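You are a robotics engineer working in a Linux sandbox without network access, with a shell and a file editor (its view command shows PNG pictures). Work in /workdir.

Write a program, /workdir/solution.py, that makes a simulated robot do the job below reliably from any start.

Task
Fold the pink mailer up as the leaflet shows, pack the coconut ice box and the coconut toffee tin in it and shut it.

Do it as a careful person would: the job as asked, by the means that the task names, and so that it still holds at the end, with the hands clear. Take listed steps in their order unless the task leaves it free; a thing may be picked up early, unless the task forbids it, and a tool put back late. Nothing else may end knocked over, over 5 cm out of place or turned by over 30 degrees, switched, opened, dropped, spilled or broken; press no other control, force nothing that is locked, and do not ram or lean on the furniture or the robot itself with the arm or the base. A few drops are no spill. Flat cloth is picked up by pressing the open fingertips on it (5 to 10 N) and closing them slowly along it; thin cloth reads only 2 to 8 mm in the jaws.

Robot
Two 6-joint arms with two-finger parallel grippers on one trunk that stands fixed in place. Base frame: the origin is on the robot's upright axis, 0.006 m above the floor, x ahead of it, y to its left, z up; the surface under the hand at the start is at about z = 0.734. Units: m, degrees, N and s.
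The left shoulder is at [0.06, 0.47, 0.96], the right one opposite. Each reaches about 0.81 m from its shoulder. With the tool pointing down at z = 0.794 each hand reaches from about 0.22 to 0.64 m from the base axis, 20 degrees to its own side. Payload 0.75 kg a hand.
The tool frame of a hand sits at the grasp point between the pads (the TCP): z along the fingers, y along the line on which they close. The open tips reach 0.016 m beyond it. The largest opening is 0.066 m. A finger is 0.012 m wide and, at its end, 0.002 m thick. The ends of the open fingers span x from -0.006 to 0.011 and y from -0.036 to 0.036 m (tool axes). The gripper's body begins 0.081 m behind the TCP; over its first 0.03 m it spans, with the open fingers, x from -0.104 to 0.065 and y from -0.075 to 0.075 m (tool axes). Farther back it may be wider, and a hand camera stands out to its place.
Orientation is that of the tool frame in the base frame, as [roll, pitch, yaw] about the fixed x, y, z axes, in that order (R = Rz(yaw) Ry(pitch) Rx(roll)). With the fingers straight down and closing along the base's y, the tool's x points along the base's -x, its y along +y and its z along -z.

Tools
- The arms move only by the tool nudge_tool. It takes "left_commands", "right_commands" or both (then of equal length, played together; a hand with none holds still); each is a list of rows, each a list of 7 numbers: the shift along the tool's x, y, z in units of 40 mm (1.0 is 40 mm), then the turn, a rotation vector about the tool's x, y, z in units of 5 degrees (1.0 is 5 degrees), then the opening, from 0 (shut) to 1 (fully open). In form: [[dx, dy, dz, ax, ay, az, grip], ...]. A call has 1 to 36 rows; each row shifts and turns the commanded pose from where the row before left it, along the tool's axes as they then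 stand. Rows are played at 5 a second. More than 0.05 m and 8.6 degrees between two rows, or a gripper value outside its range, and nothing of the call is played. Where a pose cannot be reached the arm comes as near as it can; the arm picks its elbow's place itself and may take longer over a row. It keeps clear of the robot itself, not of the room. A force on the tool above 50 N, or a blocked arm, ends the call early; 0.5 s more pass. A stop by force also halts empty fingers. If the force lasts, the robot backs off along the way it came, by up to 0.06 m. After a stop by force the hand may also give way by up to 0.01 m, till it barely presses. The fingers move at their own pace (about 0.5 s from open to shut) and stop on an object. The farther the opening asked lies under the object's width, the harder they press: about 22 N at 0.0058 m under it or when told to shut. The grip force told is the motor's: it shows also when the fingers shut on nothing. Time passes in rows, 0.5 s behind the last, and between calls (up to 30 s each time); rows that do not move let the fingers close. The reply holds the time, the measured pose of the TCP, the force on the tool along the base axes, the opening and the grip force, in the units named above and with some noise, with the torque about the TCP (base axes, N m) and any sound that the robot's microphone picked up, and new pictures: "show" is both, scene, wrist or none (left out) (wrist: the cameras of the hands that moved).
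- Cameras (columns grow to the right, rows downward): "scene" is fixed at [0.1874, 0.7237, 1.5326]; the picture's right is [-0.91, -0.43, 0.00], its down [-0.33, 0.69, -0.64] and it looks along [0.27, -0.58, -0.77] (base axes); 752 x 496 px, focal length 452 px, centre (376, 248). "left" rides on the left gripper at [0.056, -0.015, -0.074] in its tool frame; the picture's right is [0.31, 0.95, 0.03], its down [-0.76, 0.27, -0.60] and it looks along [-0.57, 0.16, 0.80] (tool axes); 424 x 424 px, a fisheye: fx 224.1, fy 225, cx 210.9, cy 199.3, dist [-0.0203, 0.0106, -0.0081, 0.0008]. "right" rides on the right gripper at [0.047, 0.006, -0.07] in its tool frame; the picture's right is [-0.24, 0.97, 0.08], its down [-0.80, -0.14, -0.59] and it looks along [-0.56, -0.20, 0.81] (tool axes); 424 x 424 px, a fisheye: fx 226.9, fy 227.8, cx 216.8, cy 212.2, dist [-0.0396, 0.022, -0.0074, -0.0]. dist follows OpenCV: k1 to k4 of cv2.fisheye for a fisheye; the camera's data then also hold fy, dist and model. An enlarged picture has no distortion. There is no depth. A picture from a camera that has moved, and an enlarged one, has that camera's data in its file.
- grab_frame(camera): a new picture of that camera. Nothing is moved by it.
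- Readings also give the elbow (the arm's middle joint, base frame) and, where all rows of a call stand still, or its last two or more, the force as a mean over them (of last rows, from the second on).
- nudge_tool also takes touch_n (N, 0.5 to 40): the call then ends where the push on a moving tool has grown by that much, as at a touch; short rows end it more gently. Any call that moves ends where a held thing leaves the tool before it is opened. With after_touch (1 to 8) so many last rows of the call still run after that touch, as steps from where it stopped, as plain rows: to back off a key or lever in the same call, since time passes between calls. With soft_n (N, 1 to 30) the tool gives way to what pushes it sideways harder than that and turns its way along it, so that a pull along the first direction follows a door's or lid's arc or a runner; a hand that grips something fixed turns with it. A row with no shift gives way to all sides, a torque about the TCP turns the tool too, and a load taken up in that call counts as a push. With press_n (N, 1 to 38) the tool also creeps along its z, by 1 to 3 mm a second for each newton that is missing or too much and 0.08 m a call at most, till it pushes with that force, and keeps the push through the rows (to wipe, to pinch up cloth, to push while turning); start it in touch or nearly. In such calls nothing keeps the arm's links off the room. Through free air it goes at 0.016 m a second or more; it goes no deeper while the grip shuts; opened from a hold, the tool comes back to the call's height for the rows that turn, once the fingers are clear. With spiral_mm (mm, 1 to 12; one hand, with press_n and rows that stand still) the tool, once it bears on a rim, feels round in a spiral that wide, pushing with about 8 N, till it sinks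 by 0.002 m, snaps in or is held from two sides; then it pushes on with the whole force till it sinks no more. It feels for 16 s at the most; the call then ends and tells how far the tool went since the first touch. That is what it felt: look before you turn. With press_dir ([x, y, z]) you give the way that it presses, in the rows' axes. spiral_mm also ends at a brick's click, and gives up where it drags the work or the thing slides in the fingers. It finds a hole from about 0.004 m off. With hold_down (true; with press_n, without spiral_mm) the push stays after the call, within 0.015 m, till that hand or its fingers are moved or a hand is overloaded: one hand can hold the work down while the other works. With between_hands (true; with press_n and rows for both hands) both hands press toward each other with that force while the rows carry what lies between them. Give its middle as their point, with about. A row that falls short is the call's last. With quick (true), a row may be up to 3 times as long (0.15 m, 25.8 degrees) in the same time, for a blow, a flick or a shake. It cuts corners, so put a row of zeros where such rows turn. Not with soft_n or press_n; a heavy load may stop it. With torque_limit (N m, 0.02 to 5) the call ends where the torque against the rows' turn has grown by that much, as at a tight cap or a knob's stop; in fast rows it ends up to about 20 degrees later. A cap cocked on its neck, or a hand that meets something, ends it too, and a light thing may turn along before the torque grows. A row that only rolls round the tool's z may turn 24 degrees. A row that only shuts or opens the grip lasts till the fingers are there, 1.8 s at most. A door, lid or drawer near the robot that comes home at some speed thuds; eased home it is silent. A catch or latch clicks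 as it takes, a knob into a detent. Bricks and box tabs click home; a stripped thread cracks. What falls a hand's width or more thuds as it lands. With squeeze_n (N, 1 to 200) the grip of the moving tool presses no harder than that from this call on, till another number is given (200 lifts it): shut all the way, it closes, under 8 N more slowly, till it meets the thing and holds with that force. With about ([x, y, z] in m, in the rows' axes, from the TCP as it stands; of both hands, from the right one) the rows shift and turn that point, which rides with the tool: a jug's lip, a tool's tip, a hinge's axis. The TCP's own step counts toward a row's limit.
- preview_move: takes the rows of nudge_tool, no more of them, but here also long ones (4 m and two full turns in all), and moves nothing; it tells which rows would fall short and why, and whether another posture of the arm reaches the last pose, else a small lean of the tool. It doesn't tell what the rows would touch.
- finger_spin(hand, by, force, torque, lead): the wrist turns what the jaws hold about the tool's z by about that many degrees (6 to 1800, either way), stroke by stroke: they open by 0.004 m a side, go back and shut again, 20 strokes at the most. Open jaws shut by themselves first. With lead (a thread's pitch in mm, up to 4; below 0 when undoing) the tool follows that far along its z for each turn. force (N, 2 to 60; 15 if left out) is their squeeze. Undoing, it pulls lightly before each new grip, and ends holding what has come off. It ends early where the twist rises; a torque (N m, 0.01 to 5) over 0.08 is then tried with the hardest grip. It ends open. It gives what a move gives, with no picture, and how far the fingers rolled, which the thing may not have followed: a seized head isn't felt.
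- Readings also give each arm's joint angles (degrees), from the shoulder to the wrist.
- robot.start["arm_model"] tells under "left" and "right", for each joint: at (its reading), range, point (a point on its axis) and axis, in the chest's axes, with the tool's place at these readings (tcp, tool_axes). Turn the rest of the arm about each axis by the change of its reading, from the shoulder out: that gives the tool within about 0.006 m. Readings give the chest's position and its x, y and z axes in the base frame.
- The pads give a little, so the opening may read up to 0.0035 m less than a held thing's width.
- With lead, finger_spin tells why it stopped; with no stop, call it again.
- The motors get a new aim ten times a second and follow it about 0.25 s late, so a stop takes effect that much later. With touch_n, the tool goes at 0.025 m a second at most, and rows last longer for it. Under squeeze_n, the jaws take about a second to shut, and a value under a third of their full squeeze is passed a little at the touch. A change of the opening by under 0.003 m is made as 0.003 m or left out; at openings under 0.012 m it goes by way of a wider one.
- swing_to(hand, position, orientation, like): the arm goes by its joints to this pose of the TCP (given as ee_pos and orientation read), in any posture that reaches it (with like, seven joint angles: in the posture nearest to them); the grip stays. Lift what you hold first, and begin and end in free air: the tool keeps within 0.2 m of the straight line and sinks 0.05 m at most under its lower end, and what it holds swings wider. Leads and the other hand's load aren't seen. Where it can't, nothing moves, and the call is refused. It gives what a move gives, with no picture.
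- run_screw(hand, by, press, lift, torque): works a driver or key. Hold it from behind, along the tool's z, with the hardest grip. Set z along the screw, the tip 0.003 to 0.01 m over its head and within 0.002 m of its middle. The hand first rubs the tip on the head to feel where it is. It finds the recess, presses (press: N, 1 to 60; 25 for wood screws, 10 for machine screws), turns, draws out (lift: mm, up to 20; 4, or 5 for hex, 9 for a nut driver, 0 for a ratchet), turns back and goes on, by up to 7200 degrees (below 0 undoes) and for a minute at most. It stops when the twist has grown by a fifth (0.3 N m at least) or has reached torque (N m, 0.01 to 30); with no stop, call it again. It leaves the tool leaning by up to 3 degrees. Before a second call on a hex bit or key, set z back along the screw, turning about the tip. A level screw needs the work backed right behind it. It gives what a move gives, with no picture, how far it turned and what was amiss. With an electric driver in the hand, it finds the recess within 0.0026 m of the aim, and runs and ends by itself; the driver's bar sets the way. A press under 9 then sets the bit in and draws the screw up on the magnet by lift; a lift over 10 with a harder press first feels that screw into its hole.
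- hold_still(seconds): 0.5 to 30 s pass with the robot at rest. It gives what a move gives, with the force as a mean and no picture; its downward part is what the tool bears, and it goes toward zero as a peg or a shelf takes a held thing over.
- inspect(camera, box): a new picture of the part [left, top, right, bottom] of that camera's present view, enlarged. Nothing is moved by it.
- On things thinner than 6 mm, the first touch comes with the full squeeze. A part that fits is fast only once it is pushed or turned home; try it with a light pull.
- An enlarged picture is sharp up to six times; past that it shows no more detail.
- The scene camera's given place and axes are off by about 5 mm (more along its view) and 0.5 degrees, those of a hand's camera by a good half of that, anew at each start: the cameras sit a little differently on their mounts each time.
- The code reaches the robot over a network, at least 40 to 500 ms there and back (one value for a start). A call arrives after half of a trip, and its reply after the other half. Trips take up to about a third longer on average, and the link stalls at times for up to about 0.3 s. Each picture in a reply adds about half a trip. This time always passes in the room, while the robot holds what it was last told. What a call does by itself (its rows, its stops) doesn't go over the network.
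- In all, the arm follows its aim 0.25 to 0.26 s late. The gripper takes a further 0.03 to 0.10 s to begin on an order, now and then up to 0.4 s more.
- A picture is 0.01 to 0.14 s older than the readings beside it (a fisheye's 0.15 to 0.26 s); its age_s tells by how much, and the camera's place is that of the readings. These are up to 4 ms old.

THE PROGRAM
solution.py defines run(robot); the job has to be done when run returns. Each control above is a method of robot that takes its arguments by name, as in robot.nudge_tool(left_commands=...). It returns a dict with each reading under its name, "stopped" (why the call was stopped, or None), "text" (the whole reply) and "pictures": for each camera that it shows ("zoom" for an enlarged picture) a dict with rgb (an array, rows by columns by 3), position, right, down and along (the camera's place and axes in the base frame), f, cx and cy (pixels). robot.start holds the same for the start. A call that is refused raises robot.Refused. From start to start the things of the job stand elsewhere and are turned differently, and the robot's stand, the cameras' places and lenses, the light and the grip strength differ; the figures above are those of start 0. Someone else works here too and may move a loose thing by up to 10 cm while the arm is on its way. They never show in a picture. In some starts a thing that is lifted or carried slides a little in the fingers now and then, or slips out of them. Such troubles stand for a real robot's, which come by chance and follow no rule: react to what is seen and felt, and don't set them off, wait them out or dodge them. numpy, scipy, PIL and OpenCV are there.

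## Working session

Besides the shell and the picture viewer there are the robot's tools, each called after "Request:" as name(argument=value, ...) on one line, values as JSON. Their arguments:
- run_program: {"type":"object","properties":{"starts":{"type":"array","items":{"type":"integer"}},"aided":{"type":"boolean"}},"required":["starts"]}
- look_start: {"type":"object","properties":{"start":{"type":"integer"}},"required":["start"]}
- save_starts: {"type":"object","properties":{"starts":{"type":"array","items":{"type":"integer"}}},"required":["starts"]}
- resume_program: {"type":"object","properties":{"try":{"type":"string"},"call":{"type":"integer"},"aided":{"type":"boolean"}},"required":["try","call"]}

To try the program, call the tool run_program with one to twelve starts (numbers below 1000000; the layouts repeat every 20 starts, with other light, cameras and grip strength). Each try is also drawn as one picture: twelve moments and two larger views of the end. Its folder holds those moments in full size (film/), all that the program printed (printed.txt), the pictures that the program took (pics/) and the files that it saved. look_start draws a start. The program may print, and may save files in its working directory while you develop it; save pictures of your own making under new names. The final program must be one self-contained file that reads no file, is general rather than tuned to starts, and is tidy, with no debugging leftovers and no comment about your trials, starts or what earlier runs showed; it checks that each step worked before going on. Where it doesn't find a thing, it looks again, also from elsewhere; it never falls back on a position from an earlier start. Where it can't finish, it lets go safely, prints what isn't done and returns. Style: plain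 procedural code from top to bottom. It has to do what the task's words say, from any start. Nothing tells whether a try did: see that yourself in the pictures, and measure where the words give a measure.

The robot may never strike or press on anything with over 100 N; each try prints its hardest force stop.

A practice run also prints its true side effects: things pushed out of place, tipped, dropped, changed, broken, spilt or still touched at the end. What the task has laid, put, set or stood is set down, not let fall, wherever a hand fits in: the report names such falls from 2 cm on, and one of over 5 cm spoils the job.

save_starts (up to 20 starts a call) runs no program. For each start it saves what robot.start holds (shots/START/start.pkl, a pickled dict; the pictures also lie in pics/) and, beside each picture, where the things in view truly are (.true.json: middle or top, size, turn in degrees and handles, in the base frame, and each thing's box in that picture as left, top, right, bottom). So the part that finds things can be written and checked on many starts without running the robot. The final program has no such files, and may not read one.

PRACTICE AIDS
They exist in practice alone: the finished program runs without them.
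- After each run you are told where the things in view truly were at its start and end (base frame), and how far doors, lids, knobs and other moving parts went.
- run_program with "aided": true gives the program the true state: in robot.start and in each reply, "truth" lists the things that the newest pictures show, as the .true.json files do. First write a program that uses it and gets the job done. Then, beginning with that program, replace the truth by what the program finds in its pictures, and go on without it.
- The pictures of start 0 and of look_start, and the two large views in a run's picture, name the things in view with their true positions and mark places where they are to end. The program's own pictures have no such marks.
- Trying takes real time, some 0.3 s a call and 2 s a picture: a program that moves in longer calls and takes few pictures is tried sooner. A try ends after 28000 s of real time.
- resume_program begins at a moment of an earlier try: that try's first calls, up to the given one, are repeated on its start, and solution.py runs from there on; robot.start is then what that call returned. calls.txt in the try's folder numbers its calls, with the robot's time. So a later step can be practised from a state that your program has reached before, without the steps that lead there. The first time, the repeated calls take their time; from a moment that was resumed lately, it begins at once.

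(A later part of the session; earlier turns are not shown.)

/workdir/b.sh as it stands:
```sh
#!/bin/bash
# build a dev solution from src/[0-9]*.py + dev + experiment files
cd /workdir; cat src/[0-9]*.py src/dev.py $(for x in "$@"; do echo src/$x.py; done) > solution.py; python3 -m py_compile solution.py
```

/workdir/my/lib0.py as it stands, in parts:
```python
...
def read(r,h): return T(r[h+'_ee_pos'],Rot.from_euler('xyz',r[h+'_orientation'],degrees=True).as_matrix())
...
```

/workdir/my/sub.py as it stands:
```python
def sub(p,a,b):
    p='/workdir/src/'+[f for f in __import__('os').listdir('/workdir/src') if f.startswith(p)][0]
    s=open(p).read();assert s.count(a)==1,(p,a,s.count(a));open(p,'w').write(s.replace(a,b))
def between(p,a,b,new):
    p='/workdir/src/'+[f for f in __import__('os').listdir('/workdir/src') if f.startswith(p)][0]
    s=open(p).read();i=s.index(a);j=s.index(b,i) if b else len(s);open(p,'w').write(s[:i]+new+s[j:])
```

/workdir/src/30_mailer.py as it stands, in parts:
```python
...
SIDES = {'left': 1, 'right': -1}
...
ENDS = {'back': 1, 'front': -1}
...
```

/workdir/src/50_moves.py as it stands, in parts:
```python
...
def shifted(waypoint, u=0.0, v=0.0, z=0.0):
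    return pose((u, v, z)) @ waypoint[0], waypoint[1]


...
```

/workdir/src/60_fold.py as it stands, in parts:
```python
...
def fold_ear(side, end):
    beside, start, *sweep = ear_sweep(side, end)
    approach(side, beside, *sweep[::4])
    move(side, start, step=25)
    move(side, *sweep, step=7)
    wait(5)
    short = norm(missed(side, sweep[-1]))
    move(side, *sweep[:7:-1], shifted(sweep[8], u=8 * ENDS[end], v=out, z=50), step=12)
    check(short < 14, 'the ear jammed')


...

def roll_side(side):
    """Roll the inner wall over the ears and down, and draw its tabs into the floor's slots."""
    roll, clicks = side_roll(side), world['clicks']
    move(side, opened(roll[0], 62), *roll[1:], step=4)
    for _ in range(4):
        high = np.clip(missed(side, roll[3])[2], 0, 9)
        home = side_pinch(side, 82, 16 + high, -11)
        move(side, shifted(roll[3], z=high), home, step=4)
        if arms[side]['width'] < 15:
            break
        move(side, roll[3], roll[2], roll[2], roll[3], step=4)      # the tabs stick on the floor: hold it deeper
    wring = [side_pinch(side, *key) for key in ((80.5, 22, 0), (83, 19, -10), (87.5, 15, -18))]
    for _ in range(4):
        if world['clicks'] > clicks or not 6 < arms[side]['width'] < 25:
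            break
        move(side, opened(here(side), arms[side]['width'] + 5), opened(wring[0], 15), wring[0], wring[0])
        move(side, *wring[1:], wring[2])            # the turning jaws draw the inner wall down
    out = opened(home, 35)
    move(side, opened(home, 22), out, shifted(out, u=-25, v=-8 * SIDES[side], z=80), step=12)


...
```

```bash
cd /workdir; ./S 053
```

```text
== 053_start52 ['0.66'] {'shift_blank': 3, 'fold_ear': 1, 'raise_side': 0, 'fold_wing': 0, 'crease_tuck': 0, 'shut_lid': 0, 'grip_sweet': 0, 'lower_sweet': 0, 'square_back_wall': 0, 'seat_side': 0} roll 0 looks 16 0 ice None tin None back=85 LBE=-2 RBE=-15 LFE=160 RFE=-13
   TROUBLE 200 NameError("name 'out' is not defined") ['turn_in_ear', 'fold_ear']
   ABORT NameError("name 'out' is not defined") [('carry_out', 1711), ('carry_out', 1600), ('f', 1705), ('turn_in_ear', 1481), ('fold_ear', 1072)]
== 053_start53 ['0.7'] {'shift_blank': 3, 'fold_ear': 1, 'raise_side': 0, 'fold_wing': 0, 'crease_tuck': 0, 'shut_lid': 0, 'grip_sweet': 0, 'lower_sweet': 0, 'square_back_wall': 0, 'seat_side': 0} roll 0 looks 16 0 ice None tin None LW=0 back=84 LBE=1 RBE=-10 RO=-1 RT=1 LFE=159 LO=0 RFE=-12
   TROUBLE 197 NameError("name 'out' is not defined") ['turn_in_ear', 'fold_ear']
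   ABORT NameError("name 'out' is not defined") [('carry_out', 1711), ('carry_out', 1600), ('f', 1705), ('turn_in_ear', 1481), ('fold_ear', 1072)]
== 053_start54 ['0.6'] {'shift_blank': 3, 'fold_ear': 1, 'raise_side': 0, 'fold_wing': 0, 'crease_tuck': 0, 'shut_lid': 0, 'grip_sweet': 0, 'lower_sweet': 0, 'square_back_wall': 0, 'seat_side': 0} roll 0 looks 16 0 ice None tin None back=82 LBE=-1 RBE=-5 LFE=160 RFE=-6
   TROUBLE 200 NameError("name 'out' is not defined") ['turn_in_ear', 'fold_ear']
   ABORT NameError("name 'out' is not defined") [('carry_out', 1711), ('carry_out', 1600), ('f', 1705), ('turn_in_ear', 1481), ('fold_ear', 1072)]
== 053_start55 ['0.92'] {'shift_blank': 3, 'fold_ear': 1, 'raise_side': 0, 'fold_wing': 0, 'crease_tuck': 0, 'shut_lid': 0, 'grip_sweet': 0, 'lower_sweet': 0, 'square_back_wall': 0, 'seat_side': 0} roll 0 looks 16 0 ice None tin None back=84 LBE=-2 RFE=-17 RBE=-15 RO=-1 RT=0 LFE=158 front=84
   TROUBLE 199 NameError("name 'out' is not defined") ['turn_in_ear', 'fold_ear']
   ABORT NameError("name 'out' is not defined") [('carry_out', 1711), ('carry_out', 1600), ('f', 1705), ('turn_in_ear', 1481), ('fold_ear', 1072)]
== 053_start66 ['1.08'] {'fold_ear': 1, 'raise_side': 0, 'fold_wing': 0, 'crease_tuck': 0, 'shut_lid': 0, 'grip_sweet': 0, 'lower_sweet': 0, 'square_back_wall': 0, 'seat_side': 0} roll 0 looks 15 0 ice None tin None back=84 LBE=2 RFE=-11 RBE=-10 LFE=163 LO=1
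   TROUBLE 190 NameError("name 'out' is not defined") ['turn_in_ear', 'fold_ear']
   ABORT NameError("name 'out' is not defined") [('carry_out', 1711), ('carry_out', 1600), ('f', 1705), ('turn_in_ear', 1481), ('fold_ear', 1072)]
== 053_start68 ['0.92'] {'lift_ear': 5, 'fold_ear': 1, 'raise_side': 0, 'fold_wing': 0, 'crease_tuck': 0, 'shut_lid': 0, 'grip_sweet': 0, 'lower_sweet': 0, 'square_back_wall': 0, 'seat_side': 0} roll 0 looks 18 0 ice None tin None RFE=-13 RBE=-13 RW=0 back=85 LBE=-5 LFE=162
   TROUBLE 216 NameError("name 'out' is not defined") ['turn_in_ear', 'fold_ear']
   ABORT NameError("name 'out' is not defined") [('carry_out', 1711), ('carry_out', 1600), ('f', 1705), ('turn_in_ear', 1481), ('fold_ear', 1072)]
```

```bash
cd /workdir; python3 - <<'E'
exec(open('/workdir/my/sub.py').read())
sub('60',"shifted(sweep[8], u=8 * ENDS[end], v=out, z=50)","shifted(sweep[8], u=8 * ENDS[end], v=70 * SIDES[side], z=50)")
E
cat > my/lint.py <<'E'
import glob,dis,builtins,types,re
src=''.join(open(f).read() for f in sorted(glob.glob('/workdir/src/[0-9]*.py')));code=compile(src,'s','exec');g={};exec(code,g);used=set()
def walk(c):
    ins=list(dis.get_instructions(c))
    for i in ins:
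        if i.opname in('LOAD_GLOBAL','LOAD_NAME'):
            used.add(i.argval)
            if i.argval not in g and not hasattr(builtins,i.argval): print('UNDEFINED',i.argval,'in',c.co_name)
    loaded={n for i in ins if 'LOAD' in i.opname for n in (i.argval if isinstance(i.argval,tuple) else (i.argval,)) if isinstance(n,str)}
    for v in c.co_varnames:
        if v not in loaded and v not in('_','.0'): print('unused local',v,'in',c.co_name)
    for k in c.co_consts:
        if isinstance(k,types.CodeType): walk(k)
walk(code)
for n in g:
    if n not in used and not n.startswith('__') and n!='run': print('unused',n)
for l in src.split('\n'):
    if len(l)>120: print('long',l[:50])
E
echo 'python3 my/lint.py' >> b.sh; ./b.sh; K=1 ./T 68 84 185 053 | egrep "lift_ear|LOOK|  T|STEP|pin_blank r \[-" | sed 's/moved.*off//' | cut -c1-120
```

```text
86 pin_blank r [-6 -144 -5] e[4 7 10] F[2 1 11] w55.2
LOOK 89 [315.8 110.9 -3.3]  [0.9 0.3 1.] 242 0.99 back=-1 LBE=-0
91 lift_ear l [82 108 20] e[0 1 -2] F[-4 3 2] w66.0
92 lift_ear l [82 108 4] e[2 -2 6] F[-8 6 18] w66.0
93 lift_ear l [82 93 12] e[-1 6 -1] F[-6 9 4] w66.0
94 lift_ear l [82 50 58] e[-1 0 0] F[-5 4 1] w66.0
95 lift_ear l [82 136 96] e[2 -1 1] F[5 -2 -2] w66.0
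  T98 @316,113,-4
LOOK 98 [317.3 110.5 -3.8]  [0.4 -0. 0.5] 244 0.99 back=-1 LBE=3
100 lift_ear l [82 108 20] e[-1 0 -1] F[-4 3 3] w66.0
101 lift_ear l [82 108 4] e[0 -2 6] F[-9 7 18] w66.0
102 lift_ear l [82 92 12] e[-1 6 -1] F[-6 9 5] w66.0
103 lift_ear l [82 50 56] e[0 1 -1] F[-4 5 0] w66.0
104 lift_ear l [82 136 96] e[1 -1 1] F[5 -2 -1] w66.0
LOOK 107 [318.5 110.1 -4.3]  [0.6 0.6 1.1] 247 0.99 back=-1 LBE=42
  T115  back=148 LBE=-37 RBE=-28
  T122  back=88 RBE=-14
LOOK 122 [316.6 110.6 -3.7]  [0.7 0. 0.7] 229 0.97 back=88 LBE=-0
STEP 3 at 122 make room for the front wall
LOOK 127 [316.6 110.5 -3.5]  [0.7 -0.1 0.8] 228 0.96 back=88 LBE=-0
  T137 @426,97,-15
LOOK 137 [427.5 94.6 -14.9]  [0.7 0.8 0.5] 249 0.99 back=88 LBE=-4
STEP 4 at 137 stand the front wall up
LOOK 140 [428.2 94.8 -14.8]  [1.4 0.9 0.5] 230 0.98 front=-0 back=88 LFE=-0
144 pin_blank r [-4 -148 -7] e[4 6 12] F[1 4 9] w56.0
LOOK 147 [428.1 94.8 -14.8]  [1.3 0.9 0.6] 228 0.98 front=-0 back=87 LFE=-0
149 lift_ear l [-82 108 20] e[-1 0 -1] F[-4 2 2] w65.8
150 lift_ear l [-82 108 4] e[-1 -1 6] F[-11 6 19] w65.8
151 lift_ear l [-82 93 12] e[0 7 -1] F[-5 7 2] w66.0
152 lift_ear l [-82 50 58] e[-2 1 -2] F[-4 1 1] w65.8
153 lift_ear l [-82 136 96] e[1 1 0] F[5 -2 -2] w65.8
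LOOK 156 [427.8 95.2 -14.7]  [1. 1.3 0.7] 228 0.97 front=-0 back=87 LFE=-1
158 lift_ear l [-82 108 20] e[-1 2 0] F[-4 2 2] w65.8
159 lift_ear l [-82 108 4] e[-1 0 6] F[-10 5 17] w65.8
160 lift_ear l [-82 92 11] e[-1 8 -1] F[-9 9 7] w66.0
161 lift_ear l [-82 50 56] e[-1 0 0] F[-5 3 1] w65.8
162 lift_ear l [-82 136 96] e[1 0 1] F[5 -1 -2] w65.8
LOOK 165 [427.3 94.7 -14.5]  [0.5 0.8 0.9] 226 0.97 front=0 back=87 LFE=2
167 lift_ear l [-82 108 20] e[-1 -1 0] F[-4 1 1] w65.8
168 lift_ear l [-82 108 4] e[1 -2 6] F[-10 5 20] w65.8
169 lift_ear l [-82 91 12] e[1 8 -2] F[-7 10 5] w66.0
170 lift_ear l [-82 50 56] e[-2 3 0] F[-5 4 1] w66.0
171 lift_ear l [-82 136 96] e[2 1 1] F[5 -2 -1] w65.8
  T174  LFE=40
LOOK 174 [427.1 94.4 -14.4]  [1.3 0.5 0.9] 230 0.99 front=0 back=87 LFE=41
  T182 @428,97,-15 front=148 LFE=-37 LBE=-5 RFE=-28
```

```bash
cd /workdir; grep -n "v=70 \* SIDES\[side\], z=50" solution.py; ./b.sh
```

```text
1072:    move(side, *sweep[:7:-1], shifted(sweep[8], u=8 * ENDS[end], v=70 * SIDES[side], z=50), step=12)
```

Request:
run_program(starts=[68,66,52,53,54,55], aided=true)

```text
start 68: the program ran to its end; ended at 842 s after 521 calls; force stops 0; side effects: none; picture: runs/054_start68/film.png
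truly, at the start (base frame, m): pink mailer middle [0.352, 0.136, 0.734], turned -121.0 degrees; coconut ice box middle [0.358, -0.223, 0.747], turned 90.0 degrees; pink mailer inside top [0.355, 0.134, 0.736], turned -121.0 degrees; coconut toffee tin middle [0.429, -0.244, 0.746], turned 128.0 degrees; pink mailer front wall middle [0.277, 0.182, 0.734], turned to 0.0 degrees (shut 90.0, open 0.0); pink mailer right outer wall middle [0.292, 0.038, 0.734], turned to -0.0 degrees (shut 90.0, open 0.0); pink mailer right front ear middle [0.223, 0.092, 0.734], turned to -0.0 degrees (shut 90.0, open 0.0); pink mailer back wall middle [0.427, 0.09, 0.734], turned to -0.0 degrees (shut 90.0, open 0.0); pink mailer right wall top middle [0.274, 0.008, 0.734], turned to 0.0 degrees (shut 90.0, open 0.0); pink mailer left outer wall middle [0.412, 0.234, 0.734], turned to -0.0 degrees (shut 90.0, open 0.0); pink mailer right back ear middle [0.371, 0.001, 0.734], turned to 0.0 degrees (shut 90.0, open 0.0); pink mailer left front ear middle [0.333, 0.271, 0.734], turned to -0.0 degrees (shut 90.0, open 0.0); pink mailer left back ear middle [0.481, 0.181, 0.734], turned to 0.0 degrees (shut 90.0, open 0.0); pink mailer right inner wall middle [0.256, -0.021, 0.734], turned to 0.0 degrees (shut 90.0, open 0.0); pink mailer left wall top middle [0.43, 0.264, 0.734], turned to 0.0 degrees (shut 90.0, open 0.0); pink mailer lid middle [0.501, 0.045, 0.734], turned to -0.0 degrees (shut 90.0, open 0.0)
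truly, at the end (base frame, m): pink mailer middle [0.389, 0.045, 0.734], turned -87.0 degrees; coconut ice box middle [0.358, -0.223, 0.747], turned 90.0 degrees; pink mailer inside top [0.393, 0.046, 0.736], turned -87.0 degrees; coconut toffee tin middle [0.429, -0.244, 0.746], turned 128.0 degrees; pink mailer left lid wing middle [0.456, 0.144, 0.852], turned to 0.2 degrees (shut 90.0, open 0.0); pink mailer left inner wall middle [0.38, 0.229, 0.744], turned to 0.9 degrees (shut 90.0, open 0.0); black sweets tray middle [0.399, -0.221, 0.739], turned 74.0 degrees; pink mailer left wall top middle [0.382, 0.195, 0.74], turned to 0.7 degrees (shut 90.0, open 0.0); pink mailer tuck flap middle [0.472, 0.049, 0.933], turned to -0.0 degrees (shut 90.0, open 0.0)
truly, parts that move: pink mailer front wall turns from 90 (shut) to 0 (open) degrees: 0 at the start, 0 to 147.7 on the way, 88.7 at the end; pink mailer right outer wall turns from 90 (shut) to 0 (open) degrees: -0 at the start, -1.5 to 90.5 on the way, 52.6 at the end; pink mailer right front ear turns from 90 (shut) to 0 (open) degrees: -0 at the start, -26.8 to 160.6 on the way, 89.4 at the end; pink mailer back wall turns from 90 (shut) to 0 (open) degrees: -0 at the start, -0.2 to 147.4 on the way, 82.5 at the end; pink mailer right wall top turns from 90 (shut) to 0 (open) degrees: 0 at the start, 0 to 90 on the way, 26.6 at the end; pink mailer left outer wall turns from 90 (shut) to 0 (open) degrees: -0 at the start, -0 to 19.6 on the way, 4.7 at the end; pink mailer right back ear turns from 90 (shut) to 0 (open) degrees: 0 at the start, -26.9 to 154.7 on the way, 87.1 at the end; pink mailer left front ear turns from 90 (shut) to 0 (open) degrees: -0 at the start, -36.5 to 161.6 on the way, 94.4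 at the end
Trouble at "fold the right walls": the mailer does not look as expected.
Trouble at "fold the right walls": the mailer does not look as expected.
Trouble at "fold the right walls": the mailer does not look as expected.
Trouble at "fold the right walls": the mailer does not look as expected.
Not done: fold the right walls; press the right walls home; fold the left walls; press the left walls home; set the mailer ready for packing; pack the coconut ice box; pack the coconut toffee tin; fold the tuck flap; fold the right wing in; fold the left wing in; shut the lid.

start 66: the program ran to its end; ended at 953 s after 542 calls; force stops 0; side effects: none; picture: runs/054_start66/film.png
truly, at the start (base frame, m): pink mailer middle [0.385, 0.248, 0.748], turned -92.0 degrees; coconut ice box middle [0.538, -0.087, 0.761], turned -14.0 degrees; pink mailer inside top [0.389, 0.248, 0.75], turned -92.0 degrees; coconut toffee tin middle [0.46, -0.033, 0.76], turned 105.0 degrees; pink mailer left back ear middle [0.476, 0.35, 0.748], turned to 0.0 degrees (shut 90.0, open 0.0); pink mailer left outer wall middle [0.389, 0.363, 0.748], turned to -0.0 degrees (shut 90.0, open 0.0); pink mailer left wall top middle [0.391, 0.398, 0.748], turned to 0.0 degrees (shut 90.0, open 0.0); pink mailer back wall middle [0.473, 0.245, 0.748], turned to -0.0 degrees (shut 90.0, open 0.0); pink mailer left inner wall middle [0.392, 0.432, 0.748], turned to 0.0 degrees (shut 90.0, open 0.0); pink mailer left front ear middle [0.302, 0.357, 0.748], turned to -0.0 degrees (shut 90.0, open 0.0); pink mailer left lid wing middle [0.563, 0.336, 0.748], turned to 0.0 degrees (shut 90.0, open 0.0); pink mailer front wall middle [0.297, 0.252, 0.748], turned to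 0.0 degrees (shut 90.0, open 0.0); pink mailer lid middle [0.559, 0.241, 0.748], turned to -0.0 degrees (shut 90.0, open 0.0); pink mailer right back ear middle [0.467, 0.14, 0.748], turned to 0.0 degrees (shut 90.0, open 0.0); pink mailer right outer wall middle [0.38, 0.133, 0.748], turned to -0.0 degrees (shut 90.0, open 0.0); pink mailer right lid wing middle [0.555, 0.146, 0.748], turned to 0.0 degrees (shut 90.0, open 0.0)
truly, at the end (base frame, m): pink mailer middle [0.39, 0.114, 0.748], turned -85.0 degrees; coconut ice box middle [0.392, 0.149, 0.759], turned 11.0 degrees; pink mailer inside top [0.394, 0.115, 0.75], turned -85.0 degrees; coconut toffee tin middle [0.396, 0.086, 0.759], turned -28.0 degrees; pink mailer left wall top middle [0.384, 0.194, 0.811], turned to 90.1 degrees (shut 90.0, open 0.0); pink mailer left outer wall middle [0.384, 0.198, 0.78], turned to 89.6 degrees (shut 90.0, open 0.0); pink mailer left lid wing middle [0.386, 0.186, 0.786], turned to 91.0 degrees (shut 90.0, open 0.0); pink mailer left front ear middle [0.352, 0.192, 0.779], turned to 89.5 degrees (shut 90.0, open 0.0); pink mailer left inner wall middle [0.384, 0.19, 0.78], turned to 89.3 degrees (shut 90.0, open 0.0); pink mailer lid middle [0.391, 0.114, 0.809], turned to 91.2 degrees (shut 90.0, open 0.0)
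truly, parts that move: pink mailer left back ear turns from 90 (shut) to 0 (open) degrees: 0 at the start, -36.6 to 158 on the way, 89.5 at the end; pink mailer left outer wall turns from 90 (shut) to 0 (open) degrees: -0 at the start, -0 to 90.4 on the way, 89.6 at the end; pink mailer left wall top turns from 90 (shut) to 0 (open) degrees: 0 at the start, 0 to 98.6 on the way, 90.1 at the end; pink mailer back wall turns from 90 (shut) to 0 (open) degrees: -0 at the start, -0.2 to 146.5 on the way, 91.1 at the end; pink mailer left inner wall turns from 90 (shut) to 0 (open) degrees: 0 at the start, 0 to 111.3 on the way, 89.3 at the end; pink mailer left front ear turns from 90 (shut) to 0 (open) degrees: -0 at the start, -37.8 to 160.8 on the way, 89.5 at the end; pink mailer left lid wing turns from 90 (shut) to 0 (open) degrees: 0 at the start, 0 to 155.3 on the way, 91 at the end; pink mailer front wall turns from 90 (shut) to 0 (open) degrees: 0 at the start, 0 to 146.8 on the way, 89.3 at the end
The mailer is folded, packed and shut.

start 52: the program ran to its end; ended at 966 s after 560 calls; force stops 0; side effects: none; picture: runs/054_start52/film.png
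truly, at the start (base frame, m): pink mailer middle [0.295, 0.15, 0.738], turned -97.0 degrees; coconut ice box middle [0.333, -0.259, 0.75], turned -68.0 degrees; pink mailer inside top [0.299, 0.149, 0.739], turned -97.0 degrees; coconut toffee tin middle [0.302, -0.165, 0.75], turned -114.0 degrees; pink mailer right inner wall middle [0.271, -0.033, 0.738], turned to 0.0 degrees (shut 90.0, open 0.0); black sweets tray middle [0.31, -0.231, 0.742], turned -174.0 degrees; pink mailer right wall top middle [0.276, 0.001, 0.738], turned to 0.0 degrees (shut 90.0, open 0.0); pink mailer right back ear middle [0.368, 0.034, 0.738], turned to 0.0 degrees (shut 90.0, open 0.0); pink mailer right outer wall middle [0.28, 0.036, 0.738], turned to -0.0 degrees (shut 90.0, open 0.0); pink mailer back wall middle [0.383, 0.138, 0.738], turned to -0.0 degrees (shut 90.0, open 0.0); pink mailer right lid wing middle [0.456, 0.033, 0.738], turned to 0.0 degrees (shut 90.0, open 0.0); pink mailer front wall middle [0.208, 0.161, 0.738], turned to 0.0 degrees (shut 90.0, open 0.0); pink mailer left outer wall middle [0.31, 0.264, 0.738], turned to -0.0 degrees (shut 90.0, open 0.0); pink mailer left back ear middle [0.395, 0.243, 0.738], turned to 0.0 degrees (shut 90.0, open 0.0); pink mailer lid middle [0.468, 0.127, 0.738], turned to -0.0 degrees (shut 90.0, open 0.0); pink mailer right front ear middle [0.196, 0.057, 0.738], turned to -0.0 degrees (shut 90.0, open 0.0)
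truly, at the end (base frame, m): pink mailer middle [0.391, 0.08, 0.738], turned -85.0 degrees; coconut ice box middle [0.393, 0.117, 0.749], turned 10.0 degrees; pink mailer inside top [0.395, 0.08, 0.739], turned -85.0 degrees; coconut toffee tin middle [0.397, 0.05, 0.749], turned 153.0 degrees; pink mailer left wall top middle [0.384, 0.16, 0.801], turned to 88.2 degrees (shut 90.0, open 0.0); black sweets tray middle [0.31, -0.231, 0.742], turned -174.0 degrees; pink mailer left outer wall middle [0.383, 0.163, 0.769], turned to 89.6 degrees (shut 90.0, open 0.0); pink mailer left lid wing middle [0.386, 0.152, 0.775], turned to 89.7 degrees (shut 90.0, open 0.0)
truly, parts that move: pink mailer right inner wall turns from 90 (shut) to 0 (open) degrees: 0 at the start, 0 to 111.4 on the way, 88.7 at the end; pink mailer right wall top turns from 90 (shut) to 0 (open) degrees: 0 at the start, -0.1 to 98.5 on the way, 90.6 at the end; pink mailer right back ear turns from 90 (shut) to 0 (open) degrees: 0 at the start, -30.7 to 157.6 on the way, 89.5 at the end; pink mailer right outer wall turns from 90 (shut) to 0 (open) degrees: -0 at the start, -5 to 90.4 on the way, 89.6 at the end; pink mailer back wall turns from 90 (shut) to 0 (open) degrees: -0 at the start, -0.2 to 148.8 on the way, 91.1 at the end; pink mailer right lid wing turns from 90 (shut) to 0 (open) degrees: 0 at the start, -15.7 to 151.8 on the way, 89 at the end; pink mailer front wall turns from 90 (shut) to 0 (open) degrees: 0 at the start, 0 to 148.3 on the way, 89.3 at the end; pink mailer left outer wall turns from 90 (shut) to 0 (open) degrees: -0 at the start, -0 to 90.4 on the way, 89.6 at the end
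The mailer is folded, packed and shut.

start 53: the program ran to its end; ended at 949 s after 544 calls; force stops 0; side effects: none; picture: runs/054_start53/film.png
truly, at the start (base frame, m): pink mailer middle [0.324, 0.075, 0.747], turned -85.0 degrees; coconut ice box middle [0.447, -0.259, 0.759], turned 95.0 degrees; pink mailer inside top [0.328, 0.075, 0.749], turned -85.0 degrees; coconut toffee tin middle [0.512, -0.321, 0.759], turned -165.0 degrees; pink mailer back wall middle [0.412, 0.082, 0.747], turned to -0.0 degrees (shut 90.0, open 0.0); pink mailer front wall middle [0.237, 0.067, 0.747], turned to 0.0 degrees (shut 90.0, open 0.0); pink mailer left outer wall middle [0.314, 0.189, 0.747], turned to -0.0 degrees (shut 90.0, open 0.0); pink mailer left back ear middle [0.401, 0.187, 0.747], turned to 0.0 degrees (shut 90.0, open 0.0); pink mailer right outer wall middle [0.334, -0.04, 0.747], turned to -0.0 degrees (shut 90.0, open 0.0); pink mailer right back ear middle [0.42, -0.022, 0.747], turned to 0.0 degrees (shut 90.0, open 0.0); pink mailer left front ear middle [0.228, 0.171, 0.747], turned to -0.0 degrees (shut 90.0, open 0.0); pink mailer left wall top middle [0.311, 0.224, 0.747], turned to 0.0 degrees (shut 90.0, open 0.0); pink mailer right front ear middle [0.247, -0.038, 0.747], turned to -0.0 degrees (shut 90.0, open 0.0); pink mailer lid middle [0.498, 0.09, 0.747], turned to -0.0 degrees (shut 90.0, open 0.0); pink mailer right wall top middle [0.337, -0.075, 0.747], turned to 0.0 degrees (shut 90.0, open 0.0); pink mailer left inner wall middle [0.308, 0.258, 0.747], turned to 0.0 degrees (shut 90.0, open 0.0)
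truly, at the end (base frame, m): pink mailer middle [0.394, 0.081, 0.747], turned -86.0 degrees; coconut ice box middle [0.396, 0.113, 0.758], turned 8.0 degrees; pink mailer inside top [0.398, 0.081, 0.749], turned -86.0 degrees; coconut toffee tin middle [0.397, 0.051, 0.758], turned -139.0 degrees; black sweets tray middle [0.48, -0.284, 0.752], turned 53.0 degrees; pink mailer left wall top middle [0.388, 0.161, 0.81], turned to 90.8 degrees (shut 90.0, open 0.0); pink mailer left outer wall middle [0.387, 0.164, 0.779], turned to 89.6 degrees (shut 90.0, open 0.0); pink mailer left lid wing middle [0.39, 0.152, 0.785], turned to 90.8 degrees (shut 90.0, open 0.0); pink mailer left inner wall middle [0.388, 0.157, 0.779], turned to 88.6 degrees (shut 90.0, open 0.0)
truly, parts that move: pink mailer back wall turns from 90 (shut) to 0 (open) degrees: -0 at the start, -0.2 to 146 on the way, 91 at the end; pink mailer front wall turns from 90 (shut) to 0 (open) degrees: 0 at the start, 0 to 147.7 on the way, 89.4 at the end; pink mailer left outer wall turns from 90 (shut) to 0 (open) degrees: -0 at the start, -0 to 90.4 on the way, 89.6 at the end; pink mailer left back ear turns from 90 (shut) to 0 (open) degrees: 0 at the start, -35.3 to 158.3 on the way, 89.5 at the end; pink mailer right outer wall turns from 90 (shut) to 0 (open) degrees: -0 at the start, -6.1 to 90.4 on the way, 89.6 at the end; pink mailer right back ear turns from 90 (shut) to 0 (open) degrees: 0 at the start, -22.6 to 155.4 on the way, 89.5 at the end; pink mailer left front ear turns from 90 (shut) to 0 (open) degrees: -0 at the start, -37.5 to 164.3 on the way, 89.5 at the end; pink mailer left wall top turns from 90 (shut) to 0 (open) degrees: 0 at the start, 0 to 99.2 on the way, 90.8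 at the end
The mailer is folded, packed and shut.

start 54: the program ran to its end; ended at 966 s after 557 calls; force stops 0; side effects: none; picture: runs/054_start54/film.png
truly, at the start (base frame, m): pink mailer middle [0.315, 0.001, 0.735], turned -109.0 degrees; coconut ice box middle [0.423, -0.36, 0.747], turned -121.0 degrees; pink mailer inside top [0.319, 0.0, 0.736], turned -109.0 degrees; coconut toffee tin middle [0.376, -0.316, 0.747], turned -34.0 degrees; black sweets tray middle [0.407, -0.341, 0.739], turned -102.0 degrees; pink mailer back wall middle [0.398, -0.028, 0.735], turned to -0.0 degrees (shut 90.0, open 0.0); pink mailer left outer wall middle [0.353, 0.11, 0.735], turned to -0.0 degrees (shut 90.0, open 0.0); pink mailer left back ear middle [0.432, 0.071, 0.735], turned to 0.0 degrees (shut 90.0, open 0.0); pink mailer left wall top middle [0.365, 0.143, 0.735], turned to 0.0 degrees (shut 90.0, open 0.0); pink mailer front wall middle [0.232, 0.031, 0.735], turned to 0.0 degrees (shut 90.0, open 0.0); pink mailer left front ear middle [0.268, 0.129, 0.735], turned to -0.0 degrees (shut 90.0, open 0.0); pink mailer left inner wall middle [0.376, 0.175, 0.735], turned to 0.0 degrees (shut 90.0, open 0.0); pink mailer lid middle [0.48, -0.057, 0.735], turned to -0.0 degrees (shut 90.0, open 0.0); pink mailer right back ear middle [0.362, -0.126, 0.735], turned to 0.0 degrees (shut 90.0, open 0.0); pink mailer right outer wall middle [0.277, -0.107, 0.735], turned to -0.0 degrees (shut 90.0, open 0.0); pink mailer left lid wing middle [0.512, 0.033, 0.735], turned to 0.0 degrees (shut 90.0, open 0.0)
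truly, at the end (base frame, m): pink mailer middle [0.389, 0.08, 0.735], turned -85.0 degrees; coconut ice box middle [0.39, 0.111, 0.746], turned 8.0 degrees; pink mailer inside top [0.393, 0.08, 0.736], turned -85.0 degrees; coconut toffee tin middle [0.393, 0.049, 0.746], turned -6.0 degrees; black sweets tray middle [0.407, -0.341, 0.739], turned -102.0 degrees; pink mailer left wall top middle [0.382, 0.16, 0.798], turned to 90.7 degrees (shut 90.0, open 0.0); pink mailer left outer wall middle [0.382, 0.163, 0.766], turned to 89.6 degrees (shut 90.0, open 0.0); pink mailer left lid wing middle [0.384, 0.151, 0.772], turned to 90.8 degrees (shut 90.0, open 0.0)
truly, parts that move: pink mailer back wall turns from 90 (shut) to 0 (open) degrees: -0 at the start, -0.2 to 143.6 on the way, 91.1 at the end; pink mailer left outer wall turns from 90 (shut) to 0 (open) degrees: -0 at the start, -0 to 90.4 on the way, 89.6 at the end; pink mailer left back ear turns from 90 (shut) to 0 (open) degrees: 0 at the start, -33.8 to 156.3 on the way, 89.5 at the end; pink mailer left wall top turns from 90 (shut) to 0 (open) degrees: 0 at the start, 0 to 99 on the way, 90.7 at the end; pink mailer front wall turns from 90 (shut) to 0 (open) degrees: 0 at the start, 0 to 144.3 on the way, 89.3 at the end; pink mailer left front ear turns from 90 (shut) to 0 (open) degrees: -0 at the start, -35.1 to 162.1 on the way, 89.5 at the end; pink mailer left inner wall turns from 90 (shut) to 0 (open) degrees: 0 at the start, 0 to 110.9 on the way, 88.7 at the end; pink mailer lid turns from 90 (shut) to 0 (open) degrees: -0 at the start, -1 to 91.3 on the way, 91.3 at the end
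The mailer is folded, packed and shut.

start 55: the program ran to its end; ended at 940 s after 557 calls; force stops 0; side effects: none; picture: runs/054_start55/film.png
truly, at the start (base frame, m): pink mailer middle [0.343, 0.15, 0.743], turned -91.0 degrees; coconut ice box middle [0.406, -0.207, 0.755], turned -69.0 degrees; pink mailer inside top [0.347, 0.15, 0.745], turned -91.0 degrees; coconut toffee tin middle [0.499, -0.217, 0.755], turned 11.0 degrees; pink mailer front wall middle [0.255, 0.151, 0.743], turned to 0.0 degrees (shut 90.0, open 0.0); pink mailer right outer wall middle [0.341, 0.035, 0.743], turned to -0.0 degrees (shut 90.0, open 0.0); pink mailer back wall middle [0.431, 0.148, 0.743], turned to -0.0 degrees (shut 90.0, open 0.0); pink mailer right front ear middle [0.255, 0.046, 0.743], turned to -0.0 degrees (shut 90.0, open 0.0); pink mailer left outer wall middle [0.345, 0.265, 0.743], turned to -0.0 degrees (shut 90.0, open 0.0); pink mailer left front ear middle [0.258, 0.256, 0.743], turned to -0.0 degrees (shut 90.0, open 0.0); pink mailer right wall top middle [0.341, 0.0, 0.743], turned to 0.0 degrees (shut 90.0, open 0.0); pink mailer right back ear middle [0.428, 0.043, 0.743], turned to 0.0 degrees (shut 90.0, open 0.0); pink mailer left back ear middle [0.431, 0.253, 0.743], turned to 0.0 degrees (shut 90.0, open 0.0); pink mailer left wall top middle [0.345, 0.299, 0.743], turned to 0.0 degrees (shut 90.0, open 0.0); pink mailer right inner wall middle [0.34, -0.034, 0.743], turned to 0.0 degrees (shut 90.0, open 0.0); black sweets tray middle [0.451, -0.225, 0.748], turned 87.0 degrees
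truly, at the end (base frame, m): pink mailer middle [0.395, 0.084, 0.743], turned -85.0 degrees; coconut ice box middle [0.399, 0.12, 0.754], turned -172.0 degrees; pink mailer inside top [0.399, 0.085, 0.745], turned -85.0 degrees; coconut toffee tin middle [0.399, 0.057, 0.754], turned 41.0 degrees; pink mailer left wall top middle [0.388, 0.164, 0.807], turned to 88.6 degrees (shut 90.0, open 0.0); black sweets tray middle [0.451, -0.225, 0.748], turned 87.0 degrees; pink mailer left outer wall middle [0.388, 0.168, 0.775], turned to 89.6 degrees (shut 90.0, open 0.0); pink mailer left lid wing middle [0.39, 0.156, 0.781], turned to 90.1 degrees (shut 90.0, open 0.0)
truly, parts that move: pink mailer front wall turns from 90 (shut) to 0 (open) degrees: 0 at the start, 0 to 149.6 on the way, 89.4 at the end; pink mailer right outer wall turns from 90 (shut) to 0 (open) degrees: -0 at the start, -8.4 to 90.4 on the way, 89.6 at the end; pink mailer back wall turns from 90 (shut) to 0 (open) degrees: -0 at the start, -0.2 to 148.5 on the way, 91 at the end; pink mailer right front ear turns from 90 (shut) to 0 (open) degrees: -0 at the start, -32.7 to 160.7 on the way, 89.5 at the end; pink mailer left outer wall turns from 90 (shut) to 0 (open) degrees: -0 at the start, -0 to 90.4 on the way, 89.6 at the end; pink mailer left front ear turns from 90 (shut) to 0 (open) degrees: -0 at the start, -39.8 to 162.5 on the way, 89.5 at the end; pink mailer right wall top turns from 90 (shut) to 0 (open) degrees: 0 at the start, -0.1 to 99 on the way, 92.6 at the end; pink mailer right back ear turns from 90 (shut) to 0 (open) degrees: 0 at the start, -29.2 to 157.7 on the way, 89.5 at the end
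The mailer is folded, packed and shut.
```

```bash
cd /workdir; ./S 054
```

```text
== 054_start52 ['0.66'] {'shift_blank': 3} roll 11 looks 47 0 ice 2.6 30.6 4 tin 1.8 -31.1  
== 054_start53 ['0.69'] {'shift_blank': 3} roll 10 looks 47 0 ice 5.9 29. 4 tin 0.8 -31.  
== 054_start54 ['0.61'] {'shift_blank': 3} roll 13 looks 47 0 ice 2.7 29.7 3 tin -0.6 -31.3  
== 054_start55 ['0.94'] {'shift_blank': 3} roll 11 looks 49 4 ice 7.8 34. 4 tin 1.6 -28.9  
== 054_start66 ['1.08'] {} roll 11 looks 47 1 ice 6. 33.5 7 tin 3.4 -29.9  
== 054_start68 ['0.92'] {'lift_ear': 4, 'raise_side': 1, 'regain_side': 2, 'fold_wing': 0, 'crease_tuck': 0, 'shut_lid': 0, 'grip_sweet': 0, 'lower_sweet': 0, 'seat_side': 0} roll 34 looks 57 26 ice None tin None RO=53 RW=1 back=82 RT=27 lid=0 LT=1 RI=81 LO=5 LI=1
   TROUBLE 419 RuntimeError('the mailer does not look as expected') ['lock_side', 'look']
   TROUBLE 449 RuntimeError('the mailer does not look as expected') ['lock_side', 'look']
   TROUBLE 479 RuntimeError('the mailer does not look as expected') ['lock_side', 'look']
   TROUBLE 509 RuntimeError('the mailer does not look as expected') ['lock_side', 'look']
```

```bash
cd /workdir; n=$(grep -m1 "STEP 10" runs/054_start68/log.txt | cut -d' ' -f4); K=1 ./T 68 $n 425 054 | sed 's/moved.*off//; s/roll_side/roll/' | cut -c1-110
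```

```text
  T286  back=88
LOOK 286 [385.5 93.8 4.1]  [0.7 -0.1 0.5] 185 0.9 back=88
STEP 10 at 286 fold the right walls
LOOK 289 [385.6 93.8 4.1]  [0.8 -0. 0.4] 181 0.9 RO=0 RT=0 RI=-0 back=87
291 raise_side l [-56 50 78] e[2 0 0] F[2 -4 -4] w2.2
292 raise_side r [0 -208 45] e[-1 -1 3] F[-6 -3 0] w0.0
293 raise_side l [-56 38 45] e[0 2 -1] F[-4 8 6] w2.2
293 raise_side r [0 -186 59] e[0 -2 0] F[-4 -5 1] w0.0
294 raise_side r [0 -86 114] e[-1 -1 0] F[-4 -6 1] w0.0
295 carry l [-59 5 45] e[0 2 -2] F[-3 5 2] w2.2
295 carry r [-5 -120 114] e[1 1 0] F[6 5 -3] w0.0
  T296 @386,67,5 RO=84 RT=6 RI=5
GLANCE 298 True before [-1.6 -3.8 -1.7] after [0.2 1.7 -0.2] moved [1.8 5.5 1.5]
299 bend_side r [2 -58 61] e[1 4 3] F[1 2 4] w66.0
  T300  back=83 RO=90 RT=73 RI=13
301 roll r [-2 -71 16] e[3 0 4] F[-3 -9 4] w37.0
  T302  RT=90 RI=66
303 roll r [0 -82 20] e[1 0 2] F[2 3 -1] w12.0
  T304  RFE=90 RT=69 RI=111
305 roll r [0 -80 22] e[1 -1 0] F[4 6 0] w8.2
  T306 @385,65,4
307 roll r [0 -88 15] e[2 0 9] F[-10 -19 10] w18.1
309 roll r [0 -80 22] e[0 -2 -2] F[5 7 0] w8.2
311 roll r [0 -88 15] e[3 0 8] F[-10 -21 10] w18.6
  T312 @386,64,4 tilt2
313 roll r [0 -80 22] e[1 -2 -3] F[5 7 -4] w8.2
  T314 @385,65,4
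315 roll r [0 -88 15] e[3 0 8] F[-10 -22 10] w18.7
317 roll r [0 -80 22] e[0 -2 -4] F[4 6 -4] w8.5
319 roll r [0 -88 15] e[1 0 8] F[-8 -15 8] w18.1
  T320 @384,64,3 tilt2 front=91
321 roll r [-25 -74 100] e[0 2 -1] F[-1 -1 -3] w35.0
  T322 @382,62,2 tilt1 RBE=87 RO=52 RT=49 RI=66
324 go_and_open r [-60 -135 180] e[1 0 1] F[3 4 -1] w66.0
LOOK 326 [384.6 42.2 3.]  [2. -16.6 0.4] 94 0.54 RO=68 RT=85 RI=95 back=88
LOOK 329 [385. 42.9 3.]  [2.4 -15.9 0.4] 85 0.48 tuck=-3 RI=95 back=89 RW=49 RT=85 front=88 RFE=92 lid=-1 RO=6
LOOK 332 [384.6 52.6 3.8]  [2. -6.3 1.1] 100 0.57 tuck=-3 RI=95 back=87 RW=48 RT=84 front=87 RFE=92 lid=-2 RO=
LOOK 335 [384.3 42. 3.9]  [1.7 -16.8 1.3] 96 0.48 tuck=10 RI=95 back=80 RW=45 RT=85 front=88 RFE=92 lid=-0 RO=
LOOK 338 [383.8 60.4 2.7]  [1.2 1.5 0.1] 174 0.81 tuck=0 RI=95 back=84 RW=-0 RT=85 front=88 RFE=49 lid=1 RO=51
340 regain_side r [-4 -126 55] e[3 0 1] F[1 1 3] w59.0
342 regain_side r [2 -66 58] e[0 -1 0] F[-5 -6 1] w44.5
  T343  RBE=91 RO=85
344 roll r [-2 -71 16] e[0 0 2] F[-3 -7 1] w37.4
  T345  RO=88 RT=55 RI=103
346 roll r [0 -82 18] e[0 3 4] F[-2 -3 -1] w11.0
  T347 @385,64,2 tilt1 RT=64 RI=116
348 roll r [0 -80 22] e[-2 0 -1] F[4 9 -1] w8.2
  T349 @382,61,2 tilt1
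350 roll r [0 -88 15] e[0 3 10] F[-10 -18 10] w17.2
  T351 @383,60,2 tilt3 LO=3
352 roll r [0 -80 22] e[0 -1 -2] F[4 8 -4] w8.2
  T353 @381,60,2 tilt1
354 roll r [0 -88 15] e[1 2 10] F[-9 -20 9] w17.2
  T355 @382,60,2 tilt3
356 roll r [0 -80 22] e[0 0 -3] F[4 8 0] w8.2
  T357 @381,61,2 tilt1
358 roll r [0 -88 15] e[1 2 10] F[-8 -17 8] w16.6
  T359 @382,60,2 tilt3
360 roll r [0 -80 22] e[0 -2 -2] F[6 8 1] w8.2
  T361 @380,59,1 tilt2
362 roll r [0 -88 15] e[2 1 10] F[-11 -22 11] w17.0
  T363 @381,59,2 tilt4
364 roll r [-25 -74 98] e[0 0 2] F[2 4 -2] w35.0
  T365  RBE=88 RO=52 RT=37 RI=68
367 go_and_open r [-60 -135 180] e[0 0 -1] F[4 5 0] w66.0
LOOK 369 [385.6 34.2 2.4]  [4. -21.7 0.8] 90 0.54 RO=74 RT=85 RI=95 back=88
LOOK 372 [384.2 58.8 2.6]  [2.6 3. 1.] 110 0.66 tuck=0 RI=83 back=83 RW=21 RT=8 front=88 RFE=70 lid=0 RO=54 RB
374 regain_side r [-4 -126 55] e[1 0 1] F[0 0 2] w59.0
  T375  RT=42 RI=74
376 regain_side r [2 -66 58] e[0 -1 2] F[-4 -6 2] w44.5
  T377  RO=84
! 378 ['stopped in row 14 (right hand): the held thing left the tool; the commanded pose is now the measured o
379 roll l [-56 39 45] e[-2 -2 -2] F[-1 0 -1] w1.9
  T380 @380,59,1 tilt2 back=88 RO=88 RT=38 RI=114
381 roll r [-2 -71 16] e[0 0 0] F[-4 -9 2] w38.2
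383 roll r [0 -82 16] e[-3 7 1] F[2 12 -3] w28.9
  T384 @381,56,0 tilt4 RT=17 RI=138
385 roll r [-2 -71 16] e[-1 0 2] F[-3 -7 2] w37.4
  T386 @381,58,2 tilt4 RT=39 RI=113
387 roll r [0 -82 18] e[-4 7 0] F[3 13 -5] w28.8
  T388 @380,55,0 tilt4 RT=17 RI=138
389 roll r [-2 -71 16] e[0 1 2] F[-4 -9 1] w37.0
  T390 @382,58,2 tilt4 RT=36 RI=114
391 roll r [0 -82 18] e[-5 7 0] F[4 15 -5] w28.9
  T392 @380,55,0 tilt5 RT=18 RI=138
393 roll r [-2 -71 16] e[0 0 4] F[-3 -8 2] w36.2
  T394 @382,57,2 tilt5 RT=34 RI=117
395 roll r [0 -82 20] e[-5 6 1] F[3 15 -5] w28.8
  T396 @380,54,0 tilt5 RT=18 RI=137
! 397 ['stopped in row 8 (right hand): the held thing left the tool; the commanded pose is now the measured on
398 roll l [-56 39 45] e[-1 -3 -1] F[-2 0 -2] w1.8
  T399 @382,57,2 tilt5 back=85 RT=35 RI=116
400 roll r [-2 -71 16] e[1 1 3] F[-4 -7 3] w36.6
402 roll r [-25 -74 100] e[2 -12 -38] F[9 11 -10] w35.3
  T403 @376,37,-6 tilt20 LO=20 RI=122
405 go_and_open r [-60 -135 180] e[0 0 0] F[3 5 0] w66.0
  T407 @384,45,1 tilt18 RO=53 RT=27 RI=82
LOOK 407 [390.1 85.9 8.]  [5.6 44.1 7.4] 41 0.26 RO=64 RT=85 RI=95 back=81
LOOK 410 [397.1 35.2 8.8]  [12.6 -6.7 8.1] 52 0.31 tuck=1 RI=95 back=89 RW=62 RT=85 front=88 RFE=92 lid=-5 RO=
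LOOK 413 [394.2 47.8 7.4]  [9.8 6. 6.7] 45 0.3 tuck=10 RI=95 back=87 RW=42 RT=85 front=88 RFE=92 lid=0 RO=83 R
LOOK 416 [389.8 73.4 6.7]  [5.3 31.6 6.] 58 0.32 tuck=0 RI=95 back=85 RW=41 RT=85 front=88 RFE=92 lid=1 RO=66 
LOOK 419 [392.8 48.4 6.8]  [8.3 6.6 6.1] 68 0.34 tuck=-4 RI=95 back=84 RW=39 RT=85 front=87 RFE=92 lid=-7 RO=8
TROUBLE 419 RuntimeError('the mailer does not look as expected') ['lock_side', 'look']
423 withdraw l [-56 33 55] e[3 -3 9] F[0 -1 -2] w12.0
424 withdraw l [-56 66 111] e[2 -2 9] F[3 -3 -3] w12.0
425 withdraw l [-56 66 218] e[1 0 8] F[0 0 -4] w12.0
```

```bash
cd /workdir; ./P 054_start68 302 322 4 330; for s in 52 54; do n=$(grep -m1 "STEP 10" runs/054_start$s/log.txt | cut -d' ' -f4); m=$(grep -m1 "STEP 11" runs/054_start$s/log.txt | cut -d' ' -f4); echo == $s; ./T $s $n $m 054 | sed -n '/bend_side/,$p' | sed 's/roll_side/roll/' | cut -c1-80; done; grep "^      T 30[2-9]\|^      T 3[12][0-9]" runs/054_start68/log.txt | grep -o "T 3..\|RO=[0-9]*\|RT=[0-9]*\|RI=[0-9]*\|RBE=[0-9]*\|RFE=[0-9]*\|back=[0-9]*" | tr '\n' ' '
```

```text
[302, 304, 306, 308, 310, 312, 314, 316, 318, 320, 322]
== 52
292 bend_side r [2 -58 61] e[0 2 1] F[0 0 2] w66.1
  T293  RO=89 RT=78 RI=13
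294 roll r [-2 -71 16] e[2 0 5] F[-2 -5 4] w38.6
  T295  RT=98 RI=56
296 roll r [0 -82 21] e[3 1 4] F[2 3 -2] w12.5
  T297 @385,63,5 RFE=90 RT=69 RI=111
! 298 ['stopped in row 3 (right hand): the held thing left the tool; the command
299 roll l [-58 36 45] e[0 -1 -1] F[0 1 -1] w2.3
  T300 @382,60,4 RI=106
302 roll r [0 -80 22] e[2 -2 1] F[5 6 -1] w8.4
  T303 @384,60,5 RT=74
! 304 ['heard: click, click']
304 roll r [0 -88 15] e[4 1 10] F[-9 -19 12] w17.7
  T305 @386,60,4 tilt2 RT=90 RI=90
306 roll r [-25 -74 101] e[0 0 0] F[1 0 -3] w34.5
  T307 @383,58,3 tilt1
309 go_and_open r [-60 -135 180] e[0 0 1] F[0 -1 -1] w65.5
STEP 11 at 311 press the right walls home
== 54
288 bend_side r [2 -58 61] e[0 2 5] F[2 1 4] w65.6
  T289 @385,72,7 back=82 RO=90 RT=73 RI=13
! 290 ['stopped in row 15 (right hand): the held thing left the tool; the comman
291 roll l [-56 38 45] e[1 -1 1] F[-1 4 0] w2.4
  T292 @386,70,6 back=86 RT=96 RI=58
293 roll r [-2 -71 16] e[2 1 6] F[-2 -6 5] w37.3
295 roll r [0 -82 22] e[2 1 5] F[1 5 0] w12.7
  T296 @389,70,6 tilt1 RFE=90 RT=69 RI=111
! 297 ['stopped in row 3 (right hand): the held thing left the tool; the command
298 roll l [-56 38 45] e[2 -1 1] F[1 2 0] w2.4
  T299 @386,69,5 tilt1 RI=106
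301 roll r [0 -80 22] e[1 -1 1] F[4 8 -1] w8.4
  T302  RT=72 RI=109
! 303 ['heard: click, click']
303 roll r [0 -88 15] e[1 2 9] F[-6 -15 8] w17.3
  T304 @390,69,3 tilt1 RT=81 RI=100
305 roll r [-25 -74 102] e[0 2 0] F[0 0 -3] w35.1
  T306 @387,68,5 tilt1
308 go_and_open r [-60 -135 180] e[0 0 1] F[3 4 -1] w65.9
STEP 11 at 310 press the right walls home
T 302 back=84 RFE=95 RBE=93 RO=90 RT=90 RI=66 T 304 back=84 RFE=90 RBE=90 RO=90 RT=69 RI=111 T 306 back=84 RFE=90 RBE=90 RO=90 RT=68 RI=112 T 308 back=84 RFE=90 RBE=90 RO=90 RT=69 RI=111 T 310 back=84 RFE=90 RBE=90 RO=90 RT=71 RI=109 T 312 back=84 RFE=90 RBE=90 RO=90 RT=71 RI=109 T 314 back=84 RFE=90 RBE=90 RO=90 RT=70 RI=110 T 316 back=84 RFE=90 RBE=90 RO=90 RT=71 RI=109 T 318 back=84 RFE=90 RBE=90 RO=90 RT=68 RI=112 T 320 back=84 RFE=90 RBE=90 RO=90 RT=69 RI=111 T 322 RFE=89 RBE=87 RO=52 RT=49 RI=66 T 326 back=84 RFE=89 RT=49 RI=66 T 329 back=84 RFE=89 RBE=87 RI=66 
```

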